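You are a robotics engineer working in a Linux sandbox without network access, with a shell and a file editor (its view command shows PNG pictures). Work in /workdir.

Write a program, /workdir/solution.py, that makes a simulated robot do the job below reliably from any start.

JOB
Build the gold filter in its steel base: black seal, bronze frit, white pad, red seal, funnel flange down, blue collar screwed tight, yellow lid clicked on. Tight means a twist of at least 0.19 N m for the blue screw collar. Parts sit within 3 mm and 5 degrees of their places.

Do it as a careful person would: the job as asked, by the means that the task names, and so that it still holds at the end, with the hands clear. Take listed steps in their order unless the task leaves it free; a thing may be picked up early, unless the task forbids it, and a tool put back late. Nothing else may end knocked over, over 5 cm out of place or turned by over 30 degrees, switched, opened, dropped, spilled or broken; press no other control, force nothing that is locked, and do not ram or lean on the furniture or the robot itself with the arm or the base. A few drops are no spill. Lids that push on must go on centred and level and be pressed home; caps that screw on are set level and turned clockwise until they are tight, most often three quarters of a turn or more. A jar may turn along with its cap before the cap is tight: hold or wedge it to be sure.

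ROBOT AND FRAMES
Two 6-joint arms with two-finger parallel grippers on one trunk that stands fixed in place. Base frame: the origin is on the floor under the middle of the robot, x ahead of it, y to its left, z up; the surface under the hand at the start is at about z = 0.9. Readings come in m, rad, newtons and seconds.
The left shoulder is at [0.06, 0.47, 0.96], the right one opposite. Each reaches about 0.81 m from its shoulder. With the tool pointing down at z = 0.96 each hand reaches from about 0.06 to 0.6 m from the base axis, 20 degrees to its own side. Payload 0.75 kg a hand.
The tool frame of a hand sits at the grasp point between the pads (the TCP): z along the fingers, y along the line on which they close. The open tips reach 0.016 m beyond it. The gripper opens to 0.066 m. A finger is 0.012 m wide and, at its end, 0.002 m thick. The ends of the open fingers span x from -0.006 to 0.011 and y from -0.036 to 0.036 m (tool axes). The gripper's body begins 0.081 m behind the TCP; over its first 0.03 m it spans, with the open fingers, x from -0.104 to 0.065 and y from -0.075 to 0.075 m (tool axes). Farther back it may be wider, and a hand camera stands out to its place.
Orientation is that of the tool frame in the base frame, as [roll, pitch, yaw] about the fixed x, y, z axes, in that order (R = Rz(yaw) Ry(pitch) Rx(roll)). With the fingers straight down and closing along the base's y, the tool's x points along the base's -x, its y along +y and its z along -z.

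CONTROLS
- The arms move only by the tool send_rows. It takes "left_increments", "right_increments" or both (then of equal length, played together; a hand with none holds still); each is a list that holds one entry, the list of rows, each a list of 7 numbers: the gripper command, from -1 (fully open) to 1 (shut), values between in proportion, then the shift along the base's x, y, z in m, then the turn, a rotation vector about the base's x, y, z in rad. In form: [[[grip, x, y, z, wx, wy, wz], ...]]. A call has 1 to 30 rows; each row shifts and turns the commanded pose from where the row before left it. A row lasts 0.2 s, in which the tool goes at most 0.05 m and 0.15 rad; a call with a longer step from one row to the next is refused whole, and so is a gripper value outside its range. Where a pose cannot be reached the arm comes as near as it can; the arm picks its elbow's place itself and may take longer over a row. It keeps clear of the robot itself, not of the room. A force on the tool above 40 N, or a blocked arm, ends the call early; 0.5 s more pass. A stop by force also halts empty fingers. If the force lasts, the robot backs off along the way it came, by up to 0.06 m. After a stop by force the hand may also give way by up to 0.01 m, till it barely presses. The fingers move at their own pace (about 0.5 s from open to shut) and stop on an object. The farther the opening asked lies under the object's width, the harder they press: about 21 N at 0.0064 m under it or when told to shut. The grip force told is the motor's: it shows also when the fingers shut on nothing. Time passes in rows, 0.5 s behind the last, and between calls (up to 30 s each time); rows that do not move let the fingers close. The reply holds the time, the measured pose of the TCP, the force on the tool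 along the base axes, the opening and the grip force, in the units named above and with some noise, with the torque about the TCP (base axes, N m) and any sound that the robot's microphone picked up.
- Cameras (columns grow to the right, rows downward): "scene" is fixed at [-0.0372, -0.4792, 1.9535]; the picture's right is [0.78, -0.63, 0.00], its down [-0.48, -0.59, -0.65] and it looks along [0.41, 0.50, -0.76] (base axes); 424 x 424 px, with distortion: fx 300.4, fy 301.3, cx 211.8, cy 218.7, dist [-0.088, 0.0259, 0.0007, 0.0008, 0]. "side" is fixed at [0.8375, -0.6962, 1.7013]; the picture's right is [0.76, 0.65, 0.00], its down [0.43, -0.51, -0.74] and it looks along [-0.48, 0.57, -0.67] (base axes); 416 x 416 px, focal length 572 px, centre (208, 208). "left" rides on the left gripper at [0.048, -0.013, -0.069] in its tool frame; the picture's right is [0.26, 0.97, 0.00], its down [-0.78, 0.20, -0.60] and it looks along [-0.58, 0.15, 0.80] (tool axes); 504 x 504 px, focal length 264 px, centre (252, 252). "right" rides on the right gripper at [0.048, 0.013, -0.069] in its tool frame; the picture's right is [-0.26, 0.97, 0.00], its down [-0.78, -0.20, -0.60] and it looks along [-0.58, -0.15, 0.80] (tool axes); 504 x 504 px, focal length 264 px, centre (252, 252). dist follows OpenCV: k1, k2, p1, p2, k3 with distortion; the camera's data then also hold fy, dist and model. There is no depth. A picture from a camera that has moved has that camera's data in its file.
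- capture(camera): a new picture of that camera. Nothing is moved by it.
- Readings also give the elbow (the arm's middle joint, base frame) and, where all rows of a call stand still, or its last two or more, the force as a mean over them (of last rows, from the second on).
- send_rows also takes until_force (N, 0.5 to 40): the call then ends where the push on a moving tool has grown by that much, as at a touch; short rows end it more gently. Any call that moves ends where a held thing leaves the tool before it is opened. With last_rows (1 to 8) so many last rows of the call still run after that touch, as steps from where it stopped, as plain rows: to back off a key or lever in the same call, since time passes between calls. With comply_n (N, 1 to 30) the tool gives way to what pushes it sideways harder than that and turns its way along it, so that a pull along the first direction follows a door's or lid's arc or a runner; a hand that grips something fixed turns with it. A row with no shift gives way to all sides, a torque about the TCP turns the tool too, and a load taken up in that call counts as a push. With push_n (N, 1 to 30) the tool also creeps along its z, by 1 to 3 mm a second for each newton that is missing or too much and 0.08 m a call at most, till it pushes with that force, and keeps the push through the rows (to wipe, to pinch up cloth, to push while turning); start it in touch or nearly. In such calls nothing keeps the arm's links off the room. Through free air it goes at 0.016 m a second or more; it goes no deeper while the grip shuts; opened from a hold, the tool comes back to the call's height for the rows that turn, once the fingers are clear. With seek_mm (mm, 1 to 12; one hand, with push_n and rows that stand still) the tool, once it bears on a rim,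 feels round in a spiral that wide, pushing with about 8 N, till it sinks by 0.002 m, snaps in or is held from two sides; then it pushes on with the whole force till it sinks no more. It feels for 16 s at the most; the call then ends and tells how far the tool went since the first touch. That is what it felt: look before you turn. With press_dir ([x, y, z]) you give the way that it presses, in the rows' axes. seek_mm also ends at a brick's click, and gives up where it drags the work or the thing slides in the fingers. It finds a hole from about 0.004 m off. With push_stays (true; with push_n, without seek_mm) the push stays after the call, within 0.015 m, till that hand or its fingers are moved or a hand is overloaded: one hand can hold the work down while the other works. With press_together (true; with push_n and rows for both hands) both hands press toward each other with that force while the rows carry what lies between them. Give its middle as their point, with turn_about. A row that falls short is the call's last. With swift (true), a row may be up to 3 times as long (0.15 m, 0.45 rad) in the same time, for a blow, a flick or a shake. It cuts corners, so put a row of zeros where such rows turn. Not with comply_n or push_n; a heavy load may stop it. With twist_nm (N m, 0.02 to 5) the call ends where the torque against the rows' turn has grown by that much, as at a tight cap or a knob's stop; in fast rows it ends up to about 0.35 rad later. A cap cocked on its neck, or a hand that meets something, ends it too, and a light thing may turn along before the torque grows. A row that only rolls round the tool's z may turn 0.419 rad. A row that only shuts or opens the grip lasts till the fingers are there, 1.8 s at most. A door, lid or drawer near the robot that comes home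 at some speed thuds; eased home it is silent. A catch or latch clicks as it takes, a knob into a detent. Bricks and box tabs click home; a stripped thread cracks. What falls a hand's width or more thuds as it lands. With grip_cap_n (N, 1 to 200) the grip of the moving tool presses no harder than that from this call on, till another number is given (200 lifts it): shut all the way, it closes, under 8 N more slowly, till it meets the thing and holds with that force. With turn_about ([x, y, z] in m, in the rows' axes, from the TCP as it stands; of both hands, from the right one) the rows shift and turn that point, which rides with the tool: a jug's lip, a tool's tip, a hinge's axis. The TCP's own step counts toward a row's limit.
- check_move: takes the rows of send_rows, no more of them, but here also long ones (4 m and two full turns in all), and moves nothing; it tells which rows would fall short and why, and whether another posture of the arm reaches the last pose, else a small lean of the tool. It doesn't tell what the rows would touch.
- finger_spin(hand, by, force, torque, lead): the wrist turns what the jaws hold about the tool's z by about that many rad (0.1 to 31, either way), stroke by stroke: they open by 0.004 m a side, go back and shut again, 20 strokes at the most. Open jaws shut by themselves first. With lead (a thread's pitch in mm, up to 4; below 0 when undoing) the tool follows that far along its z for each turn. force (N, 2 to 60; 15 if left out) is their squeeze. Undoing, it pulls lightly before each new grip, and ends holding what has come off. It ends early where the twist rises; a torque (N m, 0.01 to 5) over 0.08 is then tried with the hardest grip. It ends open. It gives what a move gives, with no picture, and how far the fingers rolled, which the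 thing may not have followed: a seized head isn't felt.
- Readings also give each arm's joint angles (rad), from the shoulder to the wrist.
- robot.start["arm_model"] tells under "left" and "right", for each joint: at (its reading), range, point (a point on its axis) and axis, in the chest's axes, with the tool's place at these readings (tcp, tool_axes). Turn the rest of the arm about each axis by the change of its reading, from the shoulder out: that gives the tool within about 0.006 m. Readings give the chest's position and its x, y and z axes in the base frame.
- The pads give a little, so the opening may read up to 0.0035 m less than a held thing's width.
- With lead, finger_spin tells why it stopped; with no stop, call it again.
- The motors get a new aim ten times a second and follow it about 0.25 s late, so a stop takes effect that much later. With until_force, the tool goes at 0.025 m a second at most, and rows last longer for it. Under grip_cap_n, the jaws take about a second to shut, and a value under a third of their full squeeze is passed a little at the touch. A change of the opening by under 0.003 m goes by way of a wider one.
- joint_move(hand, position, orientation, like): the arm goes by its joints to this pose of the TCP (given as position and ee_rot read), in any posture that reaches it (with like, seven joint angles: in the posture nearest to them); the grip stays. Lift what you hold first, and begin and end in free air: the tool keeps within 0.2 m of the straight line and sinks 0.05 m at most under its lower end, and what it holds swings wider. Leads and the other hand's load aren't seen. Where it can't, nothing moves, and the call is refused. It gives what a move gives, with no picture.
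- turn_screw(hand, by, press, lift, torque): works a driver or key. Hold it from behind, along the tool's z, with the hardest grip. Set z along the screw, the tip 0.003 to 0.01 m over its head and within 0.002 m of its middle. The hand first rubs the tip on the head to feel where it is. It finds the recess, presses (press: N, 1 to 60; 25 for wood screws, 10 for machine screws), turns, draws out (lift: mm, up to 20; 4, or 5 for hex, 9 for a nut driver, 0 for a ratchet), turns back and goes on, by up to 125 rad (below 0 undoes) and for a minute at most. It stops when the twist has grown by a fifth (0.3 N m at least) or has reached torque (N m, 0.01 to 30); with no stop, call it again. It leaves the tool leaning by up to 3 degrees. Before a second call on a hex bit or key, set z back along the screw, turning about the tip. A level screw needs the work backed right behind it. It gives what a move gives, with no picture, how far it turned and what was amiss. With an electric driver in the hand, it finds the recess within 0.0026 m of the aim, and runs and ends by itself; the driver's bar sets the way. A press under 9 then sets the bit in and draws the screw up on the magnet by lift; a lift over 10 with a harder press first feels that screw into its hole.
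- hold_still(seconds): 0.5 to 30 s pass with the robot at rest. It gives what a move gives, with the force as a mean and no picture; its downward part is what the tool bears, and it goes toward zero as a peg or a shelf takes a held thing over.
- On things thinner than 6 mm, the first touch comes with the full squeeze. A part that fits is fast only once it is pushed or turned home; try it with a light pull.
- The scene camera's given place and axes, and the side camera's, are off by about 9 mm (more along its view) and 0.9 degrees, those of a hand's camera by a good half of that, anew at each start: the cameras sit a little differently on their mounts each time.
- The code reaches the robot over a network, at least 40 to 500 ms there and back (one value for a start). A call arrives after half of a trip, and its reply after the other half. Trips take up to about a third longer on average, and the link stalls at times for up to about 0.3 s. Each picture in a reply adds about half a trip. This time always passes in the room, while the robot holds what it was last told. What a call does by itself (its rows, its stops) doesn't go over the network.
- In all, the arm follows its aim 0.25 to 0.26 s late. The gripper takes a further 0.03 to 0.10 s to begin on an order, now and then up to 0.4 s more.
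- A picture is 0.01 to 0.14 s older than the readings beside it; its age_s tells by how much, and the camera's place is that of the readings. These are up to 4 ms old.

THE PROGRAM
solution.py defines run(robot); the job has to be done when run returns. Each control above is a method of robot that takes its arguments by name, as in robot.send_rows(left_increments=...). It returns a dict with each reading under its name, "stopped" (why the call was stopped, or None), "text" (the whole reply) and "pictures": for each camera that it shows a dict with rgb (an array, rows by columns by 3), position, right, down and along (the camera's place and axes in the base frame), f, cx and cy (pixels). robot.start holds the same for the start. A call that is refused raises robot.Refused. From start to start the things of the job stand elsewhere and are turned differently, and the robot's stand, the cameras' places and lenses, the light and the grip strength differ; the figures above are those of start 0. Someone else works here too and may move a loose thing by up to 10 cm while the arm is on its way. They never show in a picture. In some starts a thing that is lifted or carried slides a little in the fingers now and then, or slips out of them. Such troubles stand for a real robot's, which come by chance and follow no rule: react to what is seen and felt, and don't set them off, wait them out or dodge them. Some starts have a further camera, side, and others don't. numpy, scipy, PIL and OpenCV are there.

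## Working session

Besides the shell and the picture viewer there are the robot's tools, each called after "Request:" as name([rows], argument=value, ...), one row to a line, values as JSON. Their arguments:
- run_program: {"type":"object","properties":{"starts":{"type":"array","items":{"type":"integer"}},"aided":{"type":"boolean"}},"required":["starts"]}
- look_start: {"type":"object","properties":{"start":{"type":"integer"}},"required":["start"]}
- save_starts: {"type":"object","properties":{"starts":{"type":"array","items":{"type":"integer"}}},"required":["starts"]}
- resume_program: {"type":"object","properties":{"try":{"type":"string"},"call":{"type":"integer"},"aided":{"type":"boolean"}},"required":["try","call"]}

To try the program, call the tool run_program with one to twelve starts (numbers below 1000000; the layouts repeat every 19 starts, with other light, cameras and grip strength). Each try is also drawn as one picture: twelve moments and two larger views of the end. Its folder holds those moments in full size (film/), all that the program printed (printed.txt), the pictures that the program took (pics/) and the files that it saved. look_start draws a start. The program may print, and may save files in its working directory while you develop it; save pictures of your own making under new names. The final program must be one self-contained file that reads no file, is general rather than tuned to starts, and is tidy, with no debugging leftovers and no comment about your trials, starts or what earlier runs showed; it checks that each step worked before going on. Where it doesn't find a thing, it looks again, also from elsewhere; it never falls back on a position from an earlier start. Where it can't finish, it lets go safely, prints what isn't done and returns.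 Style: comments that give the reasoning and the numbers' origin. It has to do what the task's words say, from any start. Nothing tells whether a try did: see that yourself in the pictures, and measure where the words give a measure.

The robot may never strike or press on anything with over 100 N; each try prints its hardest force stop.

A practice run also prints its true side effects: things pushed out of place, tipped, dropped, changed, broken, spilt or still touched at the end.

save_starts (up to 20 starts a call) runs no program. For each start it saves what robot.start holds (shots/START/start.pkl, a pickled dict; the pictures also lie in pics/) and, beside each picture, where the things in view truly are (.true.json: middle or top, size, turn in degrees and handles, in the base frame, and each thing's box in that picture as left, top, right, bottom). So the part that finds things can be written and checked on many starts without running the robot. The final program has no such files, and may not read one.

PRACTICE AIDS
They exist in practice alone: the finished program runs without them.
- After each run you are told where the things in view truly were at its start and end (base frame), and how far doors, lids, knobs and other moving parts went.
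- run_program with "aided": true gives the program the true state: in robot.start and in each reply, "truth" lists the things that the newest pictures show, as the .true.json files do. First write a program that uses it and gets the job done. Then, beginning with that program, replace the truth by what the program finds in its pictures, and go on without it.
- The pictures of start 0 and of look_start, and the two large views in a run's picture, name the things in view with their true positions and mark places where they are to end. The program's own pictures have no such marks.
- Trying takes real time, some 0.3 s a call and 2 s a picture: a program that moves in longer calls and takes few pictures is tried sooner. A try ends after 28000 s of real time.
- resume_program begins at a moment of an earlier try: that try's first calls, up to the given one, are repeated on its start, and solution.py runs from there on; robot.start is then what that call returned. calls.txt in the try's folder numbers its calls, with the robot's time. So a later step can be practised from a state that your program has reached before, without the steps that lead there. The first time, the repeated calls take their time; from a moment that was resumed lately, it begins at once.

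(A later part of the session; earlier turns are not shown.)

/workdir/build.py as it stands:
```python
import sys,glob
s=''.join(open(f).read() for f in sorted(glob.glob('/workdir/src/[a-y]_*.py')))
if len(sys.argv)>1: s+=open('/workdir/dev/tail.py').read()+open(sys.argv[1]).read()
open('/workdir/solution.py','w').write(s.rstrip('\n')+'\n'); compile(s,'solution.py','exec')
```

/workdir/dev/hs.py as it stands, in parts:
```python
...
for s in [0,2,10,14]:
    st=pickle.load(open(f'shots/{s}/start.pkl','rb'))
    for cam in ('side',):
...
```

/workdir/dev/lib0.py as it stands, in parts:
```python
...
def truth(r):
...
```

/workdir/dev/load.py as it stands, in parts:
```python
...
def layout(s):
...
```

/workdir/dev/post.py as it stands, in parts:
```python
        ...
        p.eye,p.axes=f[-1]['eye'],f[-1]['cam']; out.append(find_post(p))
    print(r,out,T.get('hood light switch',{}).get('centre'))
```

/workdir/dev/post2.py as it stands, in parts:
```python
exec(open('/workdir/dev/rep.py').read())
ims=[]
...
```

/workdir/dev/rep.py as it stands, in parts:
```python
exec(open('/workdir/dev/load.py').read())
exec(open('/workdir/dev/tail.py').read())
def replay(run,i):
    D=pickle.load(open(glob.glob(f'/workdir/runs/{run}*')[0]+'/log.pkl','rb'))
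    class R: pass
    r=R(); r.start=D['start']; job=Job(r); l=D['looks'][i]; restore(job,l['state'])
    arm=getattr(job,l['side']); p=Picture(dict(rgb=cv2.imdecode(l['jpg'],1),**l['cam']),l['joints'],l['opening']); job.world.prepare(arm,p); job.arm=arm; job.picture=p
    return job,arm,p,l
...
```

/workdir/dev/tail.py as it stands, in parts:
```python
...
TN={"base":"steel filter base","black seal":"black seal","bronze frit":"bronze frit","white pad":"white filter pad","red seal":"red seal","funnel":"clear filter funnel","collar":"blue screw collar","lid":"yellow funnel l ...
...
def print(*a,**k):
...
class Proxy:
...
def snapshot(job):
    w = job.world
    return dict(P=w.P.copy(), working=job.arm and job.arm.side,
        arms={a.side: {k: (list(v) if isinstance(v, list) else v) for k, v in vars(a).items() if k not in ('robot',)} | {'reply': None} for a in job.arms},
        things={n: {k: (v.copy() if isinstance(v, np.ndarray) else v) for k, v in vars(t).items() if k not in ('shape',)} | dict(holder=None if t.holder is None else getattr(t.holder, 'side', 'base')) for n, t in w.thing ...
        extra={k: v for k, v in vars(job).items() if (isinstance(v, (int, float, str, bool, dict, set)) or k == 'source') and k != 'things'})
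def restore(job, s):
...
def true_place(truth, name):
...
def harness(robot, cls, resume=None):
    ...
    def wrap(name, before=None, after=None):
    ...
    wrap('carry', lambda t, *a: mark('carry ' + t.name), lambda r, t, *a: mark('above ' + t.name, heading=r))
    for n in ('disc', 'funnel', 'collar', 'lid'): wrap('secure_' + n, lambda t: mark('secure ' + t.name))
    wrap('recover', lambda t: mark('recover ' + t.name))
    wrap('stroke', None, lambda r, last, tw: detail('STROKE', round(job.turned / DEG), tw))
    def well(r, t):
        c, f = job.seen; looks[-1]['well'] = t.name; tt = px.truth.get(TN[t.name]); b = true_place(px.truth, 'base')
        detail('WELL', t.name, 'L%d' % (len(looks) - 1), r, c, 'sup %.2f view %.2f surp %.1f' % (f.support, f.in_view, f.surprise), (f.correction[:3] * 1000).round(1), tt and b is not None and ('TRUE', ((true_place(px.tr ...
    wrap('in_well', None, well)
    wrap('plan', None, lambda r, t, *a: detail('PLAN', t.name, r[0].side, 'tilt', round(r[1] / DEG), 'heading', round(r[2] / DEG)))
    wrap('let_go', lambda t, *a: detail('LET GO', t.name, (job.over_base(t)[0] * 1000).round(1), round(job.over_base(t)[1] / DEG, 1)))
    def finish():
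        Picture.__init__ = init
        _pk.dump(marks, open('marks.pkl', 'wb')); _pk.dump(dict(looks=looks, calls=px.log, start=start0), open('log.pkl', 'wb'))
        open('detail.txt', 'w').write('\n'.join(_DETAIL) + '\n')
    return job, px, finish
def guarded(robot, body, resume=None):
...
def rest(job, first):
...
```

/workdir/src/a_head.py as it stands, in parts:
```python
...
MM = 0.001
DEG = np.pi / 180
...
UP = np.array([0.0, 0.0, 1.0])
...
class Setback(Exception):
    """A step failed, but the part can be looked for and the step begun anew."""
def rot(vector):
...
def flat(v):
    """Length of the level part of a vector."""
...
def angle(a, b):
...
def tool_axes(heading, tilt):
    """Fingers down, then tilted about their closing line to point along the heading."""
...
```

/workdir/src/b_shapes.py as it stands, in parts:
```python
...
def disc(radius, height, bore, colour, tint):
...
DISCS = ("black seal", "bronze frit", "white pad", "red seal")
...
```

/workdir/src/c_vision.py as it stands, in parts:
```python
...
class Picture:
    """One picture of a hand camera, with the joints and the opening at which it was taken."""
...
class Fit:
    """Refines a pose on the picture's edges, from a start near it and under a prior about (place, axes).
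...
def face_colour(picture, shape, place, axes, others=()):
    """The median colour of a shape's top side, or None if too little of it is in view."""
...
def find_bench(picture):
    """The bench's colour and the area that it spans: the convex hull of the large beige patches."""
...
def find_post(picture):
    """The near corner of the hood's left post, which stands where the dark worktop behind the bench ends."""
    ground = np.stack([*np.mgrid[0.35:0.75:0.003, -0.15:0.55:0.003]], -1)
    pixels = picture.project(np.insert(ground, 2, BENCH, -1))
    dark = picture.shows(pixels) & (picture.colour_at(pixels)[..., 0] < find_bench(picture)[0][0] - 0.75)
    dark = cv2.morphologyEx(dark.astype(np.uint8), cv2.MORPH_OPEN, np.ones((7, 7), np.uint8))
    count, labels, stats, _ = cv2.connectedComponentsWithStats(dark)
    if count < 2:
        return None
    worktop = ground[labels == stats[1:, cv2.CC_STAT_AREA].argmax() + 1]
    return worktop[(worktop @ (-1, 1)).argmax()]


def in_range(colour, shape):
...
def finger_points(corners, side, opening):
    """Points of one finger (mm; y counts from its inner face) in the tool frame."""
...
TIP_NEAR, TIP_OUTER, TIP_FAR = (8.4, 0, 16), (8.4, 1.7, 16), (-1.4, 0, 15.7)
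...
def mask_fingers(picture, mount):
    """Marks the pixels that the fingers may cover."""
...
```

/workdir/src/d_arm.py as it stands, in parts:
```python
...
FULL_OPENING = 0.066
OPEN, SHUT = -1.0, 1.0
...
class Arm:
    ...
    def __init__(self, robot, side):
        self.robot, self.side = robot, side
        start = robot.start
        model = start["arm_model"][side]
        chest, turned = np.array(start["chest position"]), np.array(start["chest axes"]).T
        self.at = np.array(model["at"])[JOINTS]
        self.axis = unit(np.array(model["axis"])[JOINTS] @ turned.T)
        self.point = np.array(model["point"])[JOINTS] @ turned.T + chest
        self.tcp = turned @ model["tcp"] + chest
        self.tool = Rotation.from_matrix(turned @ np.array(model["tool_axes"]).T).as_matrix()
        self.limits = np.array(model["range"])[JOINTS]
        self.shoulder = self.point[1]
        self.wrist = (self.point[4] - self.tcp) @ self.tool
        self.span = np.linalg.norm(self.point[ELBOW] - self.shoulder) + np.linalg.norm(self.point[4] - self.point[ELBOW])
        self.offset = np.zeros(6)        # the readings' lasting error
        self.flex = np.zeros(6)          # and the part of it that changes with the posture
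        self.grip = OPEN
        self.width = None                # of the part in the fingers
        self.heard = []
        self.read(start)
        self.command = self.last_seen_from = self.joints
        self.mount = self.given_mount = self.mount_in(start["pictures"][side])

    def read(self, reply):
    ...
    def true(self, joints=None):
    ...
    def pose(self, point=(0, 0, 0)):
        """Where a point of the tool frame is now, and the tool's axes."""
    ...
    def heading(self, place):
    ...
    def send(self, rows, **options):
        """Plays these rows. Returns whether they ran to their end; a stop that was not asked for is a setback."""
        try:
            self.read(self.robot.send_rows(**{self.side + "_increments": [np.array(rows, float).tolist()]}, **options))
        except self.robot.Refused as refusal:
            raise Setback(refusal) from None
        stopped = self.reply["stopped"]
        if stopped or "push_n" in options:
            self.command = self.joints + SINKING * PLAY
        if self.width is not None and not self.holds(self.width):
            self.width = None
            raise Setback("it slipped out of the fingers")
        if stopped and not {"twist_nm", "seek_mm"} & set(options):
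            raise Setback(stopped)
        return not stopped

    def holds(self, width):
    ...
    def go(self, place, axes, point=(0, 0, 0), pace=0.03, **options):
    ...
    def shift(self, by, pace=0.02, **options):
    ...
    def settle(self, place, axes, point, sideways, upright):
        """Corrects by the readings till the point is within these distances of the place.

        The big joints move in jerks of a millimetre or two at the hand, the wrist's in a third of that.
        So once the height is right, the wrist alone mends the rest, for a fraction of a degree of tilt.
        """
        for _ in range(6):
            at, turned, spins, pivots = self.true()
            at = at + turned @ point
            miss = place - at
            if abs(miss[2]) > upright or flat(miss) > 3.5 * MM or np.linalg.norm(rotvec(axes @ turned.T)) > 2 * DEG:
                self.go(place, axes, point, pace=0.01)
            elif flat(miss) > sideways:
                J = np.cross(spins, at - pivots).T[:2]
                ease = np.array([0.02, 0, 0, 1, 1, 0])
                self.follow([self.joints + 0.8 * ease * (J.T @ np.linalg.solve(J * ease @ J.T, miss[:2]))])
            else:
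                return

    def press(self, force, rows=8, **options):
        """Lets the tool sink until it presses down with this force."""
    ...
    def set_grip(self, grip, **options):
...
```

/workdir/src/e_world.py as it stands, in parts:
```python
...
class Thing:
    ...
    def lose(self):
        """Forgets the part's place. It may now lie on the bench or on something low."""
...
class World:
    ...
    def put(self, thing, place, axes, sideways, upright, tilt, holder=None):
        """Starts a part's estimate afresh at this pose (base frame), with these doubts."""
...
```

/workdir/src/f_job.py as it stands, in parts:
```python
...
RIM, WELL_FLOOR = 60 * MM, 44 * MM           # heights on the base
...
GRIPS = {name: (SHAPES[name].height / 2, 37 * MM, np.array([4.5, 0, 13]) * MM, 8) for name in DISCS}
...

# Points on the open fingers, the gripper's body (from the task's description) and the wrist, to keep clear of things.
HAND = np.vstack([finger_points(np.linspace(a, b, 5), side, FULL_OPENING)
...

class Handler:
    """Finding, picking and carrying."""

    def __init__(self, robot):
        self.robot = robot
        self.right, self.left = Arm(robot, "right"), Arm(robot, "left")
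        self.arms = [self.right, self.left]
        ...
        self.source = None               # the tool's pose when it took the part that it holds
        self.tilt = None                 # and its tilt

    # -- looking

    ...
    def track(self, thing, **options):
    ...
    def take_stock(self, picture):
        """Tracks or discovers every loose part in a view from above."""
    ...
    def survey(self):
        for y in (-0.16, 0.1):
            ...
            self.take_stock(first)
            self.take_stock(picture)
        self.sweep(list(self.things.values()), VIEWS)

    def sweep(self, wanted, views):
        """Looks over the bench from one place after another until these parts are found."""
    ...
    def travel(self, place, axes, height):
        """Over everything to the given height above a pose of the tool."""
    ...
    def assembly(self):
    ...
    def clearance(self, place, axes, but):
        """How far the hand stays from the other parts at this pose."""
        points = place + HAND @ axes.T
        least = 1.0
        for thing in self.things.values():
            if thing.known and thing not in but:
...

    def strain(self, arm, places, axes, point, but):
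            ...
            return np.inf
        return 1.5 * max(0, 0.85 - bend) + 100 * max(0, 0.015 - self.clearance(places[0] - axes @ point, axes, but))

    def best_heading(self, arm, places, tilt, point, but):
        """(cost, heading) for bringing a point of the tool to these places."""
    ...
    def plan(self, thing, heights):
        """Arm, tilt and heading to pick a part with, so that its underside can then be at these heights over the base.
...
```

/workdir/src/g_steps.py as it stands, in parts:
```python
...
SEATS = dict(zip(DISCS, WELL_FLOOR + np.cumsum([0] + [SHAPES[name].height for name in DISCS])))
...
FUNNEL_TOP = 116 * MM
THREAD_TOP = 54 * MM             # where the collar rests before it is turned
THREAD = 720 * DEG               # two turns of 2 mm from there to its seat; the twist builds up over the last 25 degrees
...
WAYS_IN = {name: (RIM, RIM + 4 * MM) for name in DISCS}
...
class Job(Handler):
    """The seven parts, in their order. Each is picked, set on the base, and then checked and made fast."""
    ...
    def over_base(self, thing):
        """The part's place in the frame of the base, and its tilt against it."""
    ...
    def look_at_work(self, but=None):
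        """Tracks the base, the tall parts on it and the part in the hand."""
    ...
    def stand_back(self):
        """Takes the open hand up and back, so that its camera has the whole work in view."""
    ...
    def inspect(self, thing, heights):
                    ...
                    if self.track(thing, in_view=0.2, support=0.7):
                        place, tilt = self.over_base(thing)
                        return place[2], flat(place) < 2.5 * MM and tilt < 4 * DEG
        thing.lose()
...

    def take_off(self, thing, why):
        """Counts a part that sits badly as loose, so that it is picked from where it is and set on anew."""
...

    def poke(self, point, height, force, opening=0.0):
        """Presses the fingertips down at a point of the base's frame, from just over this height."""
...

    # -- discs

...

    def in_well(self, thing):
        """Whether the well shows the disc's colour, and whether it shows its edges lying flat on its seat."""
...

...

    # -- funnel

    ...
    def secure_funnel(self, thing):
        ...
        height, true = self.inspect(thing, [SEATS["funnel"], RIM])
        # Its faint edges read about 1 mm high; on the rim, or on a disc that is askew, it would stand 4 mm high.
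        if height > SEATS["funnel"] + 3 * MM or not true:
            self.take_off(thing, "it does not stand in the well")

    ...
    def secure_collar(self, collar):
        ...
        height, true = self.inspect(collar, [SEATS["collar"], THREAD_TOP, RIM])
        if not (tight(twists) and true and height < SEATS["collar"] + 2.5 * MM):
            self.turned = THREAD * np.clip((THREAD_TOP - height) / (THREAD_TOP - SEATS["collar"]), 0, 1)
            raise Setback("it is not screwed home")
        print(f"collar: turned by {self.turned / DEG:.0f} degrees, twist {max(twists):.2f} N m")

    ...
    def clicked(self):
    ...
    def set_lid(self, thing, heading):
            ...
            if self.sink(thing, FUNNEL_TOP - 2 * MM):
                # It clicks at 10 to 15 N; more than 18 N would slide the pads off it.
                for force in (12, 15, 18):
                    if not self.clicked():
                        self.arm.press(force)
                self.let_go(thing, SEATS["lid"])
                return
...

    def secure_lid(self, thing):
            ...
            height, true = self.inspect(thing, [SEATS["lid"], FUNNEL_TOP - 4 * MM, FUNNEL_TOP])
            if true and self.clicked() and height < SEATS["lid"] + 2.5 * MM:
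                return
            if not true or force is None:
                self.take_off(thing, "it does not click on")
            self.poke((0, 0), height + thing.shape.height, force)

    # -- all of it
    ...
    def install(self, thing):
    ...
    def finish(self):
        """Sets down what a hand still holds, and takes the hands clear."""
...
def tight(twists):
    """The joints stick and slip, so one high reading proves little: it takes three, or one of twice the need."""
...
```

View /workdir/view/a.png

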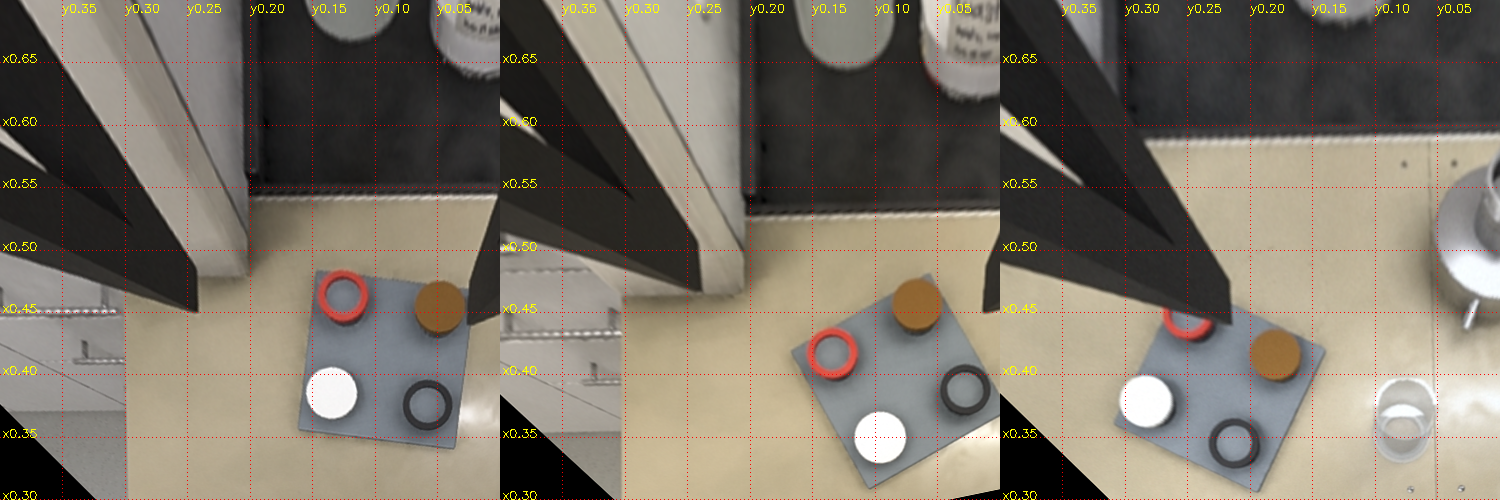

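```bash
cd /workdir; python - <<'E'
p='src/c_vision.py'; s=open(p).read()
s=s.replace('''    """The near corner of the hood's left post, which stands where the dark worktop behind the bench ends."""''','''    """The near corner of the hood's left post: it stands out by 0.07 m where the dark worktop behind the bench ends."""''')
s=s.replace("return worktop[(worktop @ (-1, 1)).argmax()]","return worktop[(worktop @ (-1, 1)).argmax()] - (0.07, 0)")
s=s.replace("np.stack([*np.mgrid[0.35:0.75:0.003, -0.15:0.55:0.003]], -1)","np.stack(np.mgrid[0.35:0.75:0.003, -0.15:0.55:0.003], -1)")
open(p,'w').write(s)

p='src/f_job.py'; s=open(p).read()
a=s.index('# Points on the open fingers'); b=s.index('class Handler')
s=s[:a]+'''
def block(x, y, z):
    """Points all over a box with these bounds (mm), at most 15 mm apart."""
    steps = [np.linspace(low, high, int((high - low) / 15) + 2) for low, high in (x, y, z)]
    return np.stack(np.meshgrid(*steps), -1).reshape(-1, 3) * MM


# Points to keep clear of things: the open fingers, their rail, the cameras' brackets across it, and the wrist.
HAND = np.vstack([finger_points(np.linspace(a, b, 8), side, FULL_OPENING)
                  for side in (1, -1) for a, b in ((TIP_OUTER, (26, 40, -55)), (TIP_FAR, (-30, 38, -62)))]
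                 + [block((-40, 35), (-75, 75), (-125, -81)), block((-104, 65), (-30, 30), (-125, -81)),
                    block((-45, 45), (-40, 40), (-190, -140))])


'''+s[b:]
s=s.replace('''        self.tilt = None                 # and its tilt
''','''        self.tilt = None                 # and its tilt
        self.post = None                 # the corner of the hood that the hands must stay clear of
''')
s=s.replace('''            self.take_stock(picture)
        self.sweep(''','''            self.take_stock(picture)
        self.post = find_post(picture)
        self.sweep(''')
s=s.replace('''        """How far the hand stays from the other parts at this pose."""
        points = place + HAND @ axes.T
        least = 1.0
''','''        """How far the hand stays from the other parts, the bench and the hood's post at this pose."""
        points = place + HAND @ axes.T
        least = 1.0 if self.post is None else (self.post - points[:, :2]).max(1).min()
''').replace("the other parts, the bench and the hood's post","the other parts and the hood's post")
s=s.replace('''        return 1.5 * max(0, 0.85 - bend) + 100 * max(0, 0.015 - self.clearance(places[0] - axes @ point, axes, but))
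''','''        place = places[0] - axes @ point
        bumps = sum(flat(at - place) < 0.04 and angle(turned[:, 1], axes[:, 1]) < 25 * DEG for at, turned in arm.bumps)
        return 1.5 * max(0, 0.85 - bend) + 100 * max(0, 0.015 - self.clearance(place, axes, but)) + 2 * bumps
''')
open(p,'w').write(s)

p='src/d_arm.py'; s=open(p).read()
s=s.replace('''        self.heard = []
''','''        self.heard = []
        self.bumps = []                  # poses at which the hand has met something unforeseen
''')
s=s.replace('''        if stopped and not {"twist_nm", "seek_mm"} & set(options):
            raise Setback(stopped)
''','''        if stopped and not {"twist_nm", "seek_mm"} & set(options):
            self.bumps.append(self.pose())
            raise Setback(stopped)
''')
s=s.replace('''        for _ in range(6):
            at, turned, spins, pivots = self.true()
            at = at + turned @ point
            miss = place - at
''','''        for _ in range(6):
            at, turned, spins, pivots = self.true()
            # In free air the joints' friction reads as 0.2 N m at the most.
            if np.linalg.norm(self.reply[self.side + "_moment"]) > 0.55:
                self.bumps.append((at, turned))
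                raise Setback("the hand is up against something")
            at = at + turned @ point
            miss = place - at
''')
open(p,'w').write(s)
E
cat > dev/plans.py <<'E'
exec(open('/workdir/dev/load.py').read())
for s in range(19):
    class R: pass
    r=R(); r.start=pickle.load(open(f'shots/{s}/start.pkl','rb')); job=Job(r); job.arm=job.left
    T={}
    for f in glob.glob(f'/workdir/shots/{s}/pics/*.true.json'):
        for t in json.load(open(f))['things']: T[t['name']]=t
    lay=layout(s)
    for n,c in lay.items(): job.world.put(job.things[n],c,np.eye(3),0,0,0)
    wb=T.get('waste bottle',{}).get('centre'); sw=T.get('hood light switch',{}).get('centre')
    if sw: job.post=np.array(sw[:2])+(0.014,-0.05)
    out=[]
    for n in SEATS:
        th=job.things[n]
        if not th.known: out.append(n+' ?'); continue
        lo,en=WAYS_IN[n]; t=time.time(); arm,tilt,h=job.plan(th,(lo,en+.02)); job.arm=arm
        height,_,point,_=GRIPS[n]; ax=tool_axes(h,tilt); pl=th.pose((0,0,height))[0]
        out.append('%s %s%d/%d c%d'%(n[:3],arm.side[0],round(tilt/DEG),round((h-arm.heading(pl))/DEG),job.clearance(pl-ax@point,ax,[th])*1000))
        job.world.put(th,*job.base.pose((0,0,SEATS[n])),0,0,0,job.base)
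    print(s,job.post,' | '.join(out),'%.1fs'%(time.time()-t),wb)
E
python dev/plans.py
```

```text
0 [0.473 0.2  ] bla r12/0 c19 | bro r28/0 c20 | whi r24/0 c33 | red r36/0 c50 | fun r4/0 c39 | col r8/0 c89 | lid r8/0 c30 0.0s [0.665, 0.015, 0.986]
1 None bla l0/0 c16 | bro l0/-15 c18 | whi l0/0 c35 | red l0/0 c59 | fun r16/0 c113 | col r20/0 c87 | lid r20/15 c15 0.4s [0.665, 0.115, 0.986]
2 [0.473 0.2  ] bla r16/0 c18 | bro r32/0 c19 | whi r24/0 c34 | red l36/0 c20 | fun r0/0 c34 | col r0/0 c83 | lid r0/0 c26 0.0s [0.665, 0.015, 0.986]
3 [0.523 0.25 ] bla l16/-15 c13 | bro l16/0 c23 | whi l16/0 c20 | red l16/0 c39 | fun r16/0 c26 | col r12/0 c70 | lid r12/0 c31 0.0s None
4 [0.573 0.3  ] bla l44/30 c15 | bro l44/30 c16 | whi l44/0 c47 | red l44/0 c58 | fun r20/0 c34 | col r20/0 c51 | lid r24/0 c28 0.0s None
5 [0.473 0.15 ] bla r4/0 c17 | bro r12/0 c28 | whi r20/0 c18 | red r28/0 c38 | fun r0/0 c43 | col r0/0 c34 | lid r0/0 c45 0.0s [0.665, -0.035, 0.986]
6 None bla l12/0 c19 | bro l12/0 c23 | whi l12/0 c19 | red l12/0 c96 | fun r24/0 c44 | col r28/0 c65 | lid r28/0 c164 0.1s None
7 [0.573 0.3  ] bla l32/0 c16 | bro l32/-15 c19 | whi l32/0 c31 | red l32/0 c74 | fun l36/0 c36 | col r20/0 c60 | lid l40/0 c22 0.1s None
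8 None bla l16/0 c19 | bro l16/0 c22 | whi l16/0 c20 | red l16/0 c75 | fun r12/0 c44 | col l28/0 c7 | lid r12/0 c104 0.0s None
9 None bla l28/30 c15 | bro l28/-30 c16 | whi l28/0 c51 | red l28/0 c83 | fun l32/0 c68 | col r36/0 c19 | lid r36/0 c110 0.1s None
10 [0.473 0.2  ] bla r20/0 c16 | bro l24/-15 c20 | whi l24/0 c33 | red l24/50 c29 | fun r0/0 c35 | col r0/0 c75 | lid r0/0 c15 0.0s [0.665, 0.015, 0.986]
11 [0.573 0.25 ] bla l24/-15 c19 | bro l24/-15 c17 | whi l24/0 c39 | red l24/0 c41 | fun r16/0 c19 | col r20/0 c42 | lid r20/0 c161 0.0s None
12 None bla l24/-15 c15 | bro r20/0 c38 | whi l24/0 c45 | red l24/0 c68 | fun l28/0 c73 | col r0/0 c27 | lid r4/0 c24 0.0s [0.665, 0.065, 0.986]
13 None bla r12/-15 c15 | bro r16/0 c30 | whi r32/0 c14 | red r32/0 c44 | fun r12/0 c43 | col r16/0 c97 | lid r24/0 c3 0.1s [0.665, 0.015, 0.986]
14 [0.473 0.2  ] bla r12/0 c16 | bro r20/0 c31 | whi r28/0 c17 | red l36/0 c18 | fun r0/0 c27 | col r0/-15 c22 | lid r0/0 c37 0.0s [0.665, 0.015, 0.986]
15 None bla r24/0 c21 | bro l28/0 c17 | whi l28/0 c23 | red l28/0 c114 | fun r4/0 c32 | col r4/0 c56 | lid l32/0 c46 0.1s None
16 [0.523 0.25 ] bla r20/0 c19 | bro l32/0 c16 | whi l36/0 c28 | red l36/0 c51 | fun r24/0 c21 | col r28/0 c25 | lid r24/0 c101 0.0s None
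17 [0.523 0.3  ] bla l8/-15 c13 | bro l8/0 c24 | whi l8/0 c19 | red l8/50 c20 | fun r20/0 c35 | col r24/0 c50 | lid r24/0 c62 0.1s None
18 None bla l0/0 c14 | bro l0/0 c33 | whi l0/0 c16 | red l0/0 c111 | fun r16/0 c68 | col r20/0 c140 | lid r20/0 c18 0.1s [0.665, 0.165, 0.986]
```

```bash
cd /workdir; cat > dev/well.py <<'E'
exec(open('/workdir/dev/rep.py').read())
def leaning(base,thing,az):
    R=thing.shape.radius; tilt=np.arcsin((RIM-0.5*MM-SEATS[thing.name])/(2*R)); u=np.array([np.cos(az),np.sin(az),0])
    turn=rot(np.cross(u,UP)*tilt)
    return base.pose(u*20*MM+UP*(RIM-0.5*MM)-turn@u*R)[0], base.axes@turn
for r in sorted(glob.glob('runs/'+sys.argv[1]+'_start*')):
    D=pickle.load(open(r+'/log.pkl','rb')); L=D['looks']
    bench={}
    for l in L[:4]:
        p=Picture(dict(rgb=cv2.imdecode(l['jpg'],1),**l['cam']),l['joints'],l['opening']); mask_fingers(p,l['state']['arms'][l['side']]['mount']); bench[l['side']]=find_bench(p)[0]
    for i,l in enumerate(L):
        if 'well' not in l: continue
        job,arm,p,l=replay(r[5:],i); job.track(job.base,in_view=.12); n=l['well']; walls=[(job.base.shape,*job.base.pose())]; o=[]
        for m in DISCS[DISCS.index(n):][:2]:
            th=job.things[m]; place,axes=job.base.pose((0,0,SEATS[m])); c=face_colour(p,th.shape,place,axes,walls)
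            f=Fit(p,th.shape.sunk,place,axes,np.diag(np.array([0.6*MM,0.6*MM,0.5*MM,1*DEG,1*DEG])**2),np.zeros(5),walls,1)
            F=[Fit(p,th.shape.sunk,*leaning(job.base,th,a),np.diag(np.array([1*MM,1*MM,1*MM,2.5*DEG,2.5*DEG])**2),np.zeros(5),walls,1).support for a in np.arange(12)*30*DEG]
            o.append('%s %s flat %.2f lean %.2f@%d'%(m[:3],None if c is None else (c-bench[l['side']]).round(2),f.support,max(F),np.argmax(F)*30))
        print(r[9:],i,(find_bench(p)[0]-bench[l['side']]).round(2)[0],' || '.join(o),l['truth'].get(TN[n],{}).get('tilt'))
E
python dev/well.py 026; grep -h "grip_cap_n': 200" runs/026_start*/detail.txt | head -0; python - <<'E'
import pickle,glob
for r in sorted(glob.glob('/workdir/runs/026_start*')):
    print(r[-8:],[rep['right_grasp_force'] for n,name,k,rep in pickle.load(open(r+'/log.pkl','rb'))['calls'] if k.get('grip_cap_n')==200][:3])
E
```

```text
start0 11 -0.05 bla [-1.46 -0.05 -0.2 ] flat 0.92 lean 0.52@120 || bro [-0.74 -0.05 -0.19] flat 0.71 lean 0.77@210 0
start0 22 -0.05 bro [-0.8   0.24  0.55] flat 0.97 lean 0.75@180 || whi [-0.8   0.24  0.54] flat 1.00 lean 0.81@240 0
start0 32 0.01 whi [ 0.3  -0.05 -0.17] flat 0.97 lean 0.91@180 || red [ 0.13 -0.04 -0.15] flat 0.57 lean 0.62@210 0
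start0 41 -0.01 red [-0.74  0.91  0.45] flat 0.99 lean 0.70@210 0
start10 14 0.01 bla [-1.45 -0.05 -0.2 ] flat 0.76 lean 0.53@120 || bro [-0.63 -0.05 -0.19] flat 0.50 lean 0.79@210 0
start10 24 0.08 bro [-0.65  0.24  0.52] flat 0.94 lean 0.78@90 || whi [-0.66  0.24  0.52] flat 0.94 lean 0.79@150 0
start10 33 0.07 whi [ 0.22 -0.04 -0.16] flat 0.97 lean 0.91@90 || red [ 0.07 -0.04 -0.16] flat 0.66 lean 0.66@0 0
start2 13 0.02 bla [-1.36 -0.05 -0.19] flat 0.85 lean 0.60@210 || bro [-0.25 -0.06 -0.18] flat 0.50 lean 0.77@180 0
start2 23 -0.0 bro [-0.73  0.24  0.54] flat 0.91 lean 0.78@240 || whi [-0.74  0.24  0.54] flat 0.94 lean 0.81@240 0
start2 32 0.06 whi [ 0.34 -0.05 -0.16] flat 1.00 lean 0.91@180 || red [ 0.14 -0.04 -0.15] flat 0.56 lean 0.63@300 0
start2 43 -0.05 red [-0.66  0.79  0.36] flat 0.98 lean 0.82@150 0
start4 15 -0.13 bla [-1.69 -0.05 -0.22] flat 0.91 lean 0.51@90 || bro [-1.71 -0.05 -0.21] flat 0.47 lean 0.70@90 0
start4 24 -0.08 bro [-0.83  0.23  0.5 ] flat 1.00 lean 0.70@90 || whi [-0.86  0.23  0.5 ] flat 0.97 lean 0.77@120 0
start4 33 -0.12 whi [ 0.13 -0.04 -0.15] flat 1.00 lean 0.89@120 || red [-0.1  -0.05 -0.16] flat 0.66 lean 0.70@0 0
start4 42 -0.13 red [-0.78  0.85  0.39] flat 1.00 lean 0.67@120 0
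start5 14 -0.01 bla [-1.27 -0.04 -0.19] flat 0.93 lean 0.55@210 || bro [-0.17 -0.05 -0.19] flat 0.61 lean 0.84@240 0
start5 23 0.05 bro [-0.59  0.24  0.52] flat 0.95 lean 0.83@180 || whi [-0.59  0.24  0.53] flat 0.97 lean 0.78@180 0
start5 35 0.01 whi [ 0.28 -0.06 -0.18] flat 0.97 lean 0.89@180 || red [ 0.1  -0.05 -0.16] flat 0.52 lean 0.63@180 0
start5 45 -0.02 red [-0.64  0.91  0.45] flat 0.50 lean 0.87@240 8
start7 13 -0.01 bla [-1.4  -0.06 -0.19] flat 0.94 lean 0.52@90 || bro [-1.14 -0.05 -0.2 ] flat 0.76 lean 0.75@0 0
start7 21 0.02 bro [-0.65  0.23  0.5 ] flat 1.00 lean 0.71@60 || whi [-0.65  0.23  0.5 ] flat 1.00 lean 0.85@150 0
start7 32 -0.01 whi [ 0.2  -0.05 -0.16] flat 1.00 lean 0.87@150 || red [ 0.04 -0.04 -0.16] flat 0.48 lean 0.66@90 0
start7 41 0.03 red [-0.53  0.81  0.36] flat 0.98 lean 0.84@120 0
6_start0 [20.7, 20.3, 20.8]
_start10 []
6_start2 [28.3, 27.9, 27.8]
6_start4 [27.1, 26.8, 27.1]
6_start5 [33.2, 33.4, 33.4]
6_start7 [31.4, 31.5, 32.3]
```

```bash
cd /workdir; python - <<'E'
p='src/g_steps.py'; s=open(p).read()

# -- poke
a=s.index('    def poke(self, point'); b=s.index('    # -- discs')
s=s[:a]+'''    def poke(self, way, force=None):
        """Takes the shut fingertips through these points of the base's frame, and presses down at the last."""
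        arm, tips = self.arm, np.array([3.5, 0, 16]) * MM
        places = [self.base.pose(point)[0] for point in way]
        for tilt in np.arange(0, 53, 4) * DEG:
            heading = self.best_heading(arm, places[::-1], tilt, tips, self.assembly())[1]
            if heading is not None:
                break
        else:
            raise Setback("the base is out of reach")
        axes = tool_axes(heading, tilt)
        tips[0] += min(tilt / (10 * DEG), 1) * 4.5 * MM          # tilted, the tips touch with their near corner
        self.travel(places[0] - axes @ tips, axes, places[0][2] + 0.03)
        self.look_at_work()
        arm.set_grip(SHUT, grip_cap_n=200)
        for point in way[:-1]:
            arm.settle(self.base.pose(point)[0], axes, tips, 1.5 * MM, 1 * MM)
        arm.go(self.base.pose(way[-1])[0], axes, tips, pace=0.003)
        if force:
            arm.press(force, 10)
        arm.shift(UP * 0.03, pace=0.01)
        arm.set_grip(OPEN)

'''+s[b:]

# -- disc check
a=s.index('    def in_well(self, thing):'); b=s.index('    # -- funnel')
s=s[:a]+'''    def lie_of(self, thing):
        """How a disc lies in the well: flat (zero), or with an edge caught on the rim in this direction, or None.

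        It cannot jam farther down, for even its diagonal is shorter than the well is wide.
        """
        seat, radius = SEATS[thing.name], thing.shape.radius
        lean = np.arcsin((RIM - seat) / (2 * radius))
        poses = [(np.zeros(3), UP * seat, np.eye(3))]
        for turn in np.arange(0, 360, 30) * DEG:
            side = rot(UP * turn)[:, 0]
            axes = rot(np.cross(side, UP) * lean)
            poses.append((side, side * 20 * MM + UP * RIM - axes @ side * radius, axes))
        walls = [(self.base.shape, *self.base.pose())]
        doubt = np.diag(np.repeat([0.8 * MM, 2 * DEG], [3, 2]) ** 2)
        best = (0.6, None)
        for side, place, axes in poses:
            place, axes = self.base.pose(place)[0], self.base.axes @ axes
            colour = face_colour(self.picture, thing.shape, place, axes, walls)
            # The well's shade may darken the disc.
            if colour is not None and any(in_range(colour - self.arm.bench + (shade, 0, 0), thing.shape) for shade in (0, 0.5)):
                fit = Fit(self.picture, thing.shape.sunk, place, axes, doubt, np.zeros(5), walls, 1)
                best = max(best, (fit.support - 0.03 * fit.surprise, side), key=lambda item: item[0])
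        return best[1]

    def secure_disc(self, thing):
        unseen = 0
        for _ in range(4):
            self.stand_back()
            self.look_at_work()
            side = self.lie_of(thing)
            if side is None:
                unseen += 1
                if unseen == 2:
                    thing.lose()
                    raise Setback("it is not in the well")
            elif side.any():
                # Brush the edge off the rim, then tip it down.
                self.poke([side * out * MM + UP * (RIM + over * MM) for out, over in ((27, 8), (27, 2.5), (15, 2.5), (15, -4))])
            else:
                return
        print(f"{thing.name}: may still lean a little; the funnel's seat will tell")

'''+s[b:]

s=s.replace('''                        place, tilt = self.over_base(thing)
                        return place[2], flat''','''                        place, tilt = self.over_base(thing)
                        return place[2] - READS_HIGH, flat''')
s=s.replace('''THREAD_TOP = 54''','''READS_HIGH = 1.2 * MM            # from above, the base's rounded edges make it seem this much lower than it is
THREAD_TOP = 54''')
s=s.replace('''        # Its faint edges read about 1 mm high; on the rim, or on a disc that is askew, it would stand 4 mm high.
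        if height > SEATS["funnel"] + 3 * MM or not true:''','''        # On the rim, or on a disc that is askew, it would stand 4 mm high.
        if height > SEATS["funnel"] + 2.2 * MM or not true:''')
s=s.replace('''        if not (tight(twists) and true and height < SEATS["collar"] + 2.5 * MM):
            self.turned = THREAD * np.clip((THREAD_TOP - height) / (THREAD_TOP - SEATS["collar"]), 0, 1)
            raise''','''        if not (tight(twists) and true and height < SEATS["collar"] + 2.5 * MM):
            # The count of turns is no longer to be trusted: from here on, feel for the end all the way.
            self.turned = THREAD - 50 * DEG
            raise''')
s=s.replace('''                # It clicks at 10 to 15 N; more than 18 N would slide the pads off it.
                for force in (12, 15, 18):
                    if not self.clicked():
                        self.arm.press(force)
''','''                # It clicks at 10 to 20 N. The pads bear 15 N at most without sliding; the fingertips can do the rest.
                self.arm.press(12, grip_cap_n=200)
''')
s=s.replace('''            if true and self.clicked() and height < SEATS["lid"] + 2.5 * MM:
                return
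            if not true or force is None:
                self.take_off(thing, "it does not click on")
            self.poke((0, 0), height + thing.shape.height, force)
''','''            # Before the click it stands only 1 mm high, so without that sound it is pressed as hard as is safe.
            if true and height < SEATS["lid"] + 2.5 * MM and (self.clicked() or force is None):
                return
            if not true or force is None:
                self.take_off(thing, "it does not click on")
            self.poke([UP * (height + thing.shape.height + over * MM) for over in (7, -1)], force)
''')
open(p,'w').write(s)

p='src/f_job.py'; s=open(p).read()
s=s.replace('''            self.take_stock(picture)
        self.post''','''            self.take_stock(picture)
            arm.bench = find_bench(picture)[0]
        self.post''')
open(p,'w').write(s)
p='src/d_arm.py'; s=open(p).read()
s=s.replace('''        self.heard = []
''','''        self.bench = None                # the bench's colour in this hand's camera
        self.heard = []
''')
open(p,'w').write(s)

p='dev/tail.py'; s=open(p).read()
a=s.index('    def well(r, t):'); b=s.index("    wrap('plan'")
s=s[:a]+'''    def well(r, t):
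        looks[-1]['well'] = t.name; tt = px.truth.get(TN[t.name]); b = true_place(px.truth, 'base')
        (detail if r is not None and not r.any() and not (tt and tt['tilt'] > 2) else print)('WELL', t.name, 'L%d' % (len(looks) - 1), r, tt and b is not None and ('TRUE', ((true_place(px.truth, t.name) - b + UP * (0.03 - t.shape.height / 2)) * 1000).round(0), tt['tilt']))
    wrap('lie_of', None, well)
'''+s[b:]
s=s.replace("or k == 'source')","or k in ('source', 'post'))")
open(p,'w').write(s)
E
cat > dev/z1.py <<'E'
def run(robot):
    def body(job, px):
        job.survey(); print('post', job.post)
        rng = np.random.default_rng(int(abs(robot.start['left_position'][0]) * 1e4))
        let_go = job.let_go
        def off(thing, h):
            if thing.name in DISCS:
                a = rng.uniform(0, 6.28); d = rng.uniform(2.5, 5) * MM
                job.arm.settle(thing.pose()[0] + np.array([np.cos(a) * d, np.sin(a) * d, 2 * MM]), job.arm.pose()[1], thing.place, .6 * MM, 2 * MM)
                print('DROP', thing.name, (job.over_base(thing)[0] * 1000).round(1))
            let_go(thing, h)
        job.let_go = off
        for n in DISCS + ('funnel',): job.install(job.things[n])
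        job.finish()
    guarded(robot, body)
E
python build.py dev/z1.py
```

```text
(no output)
```

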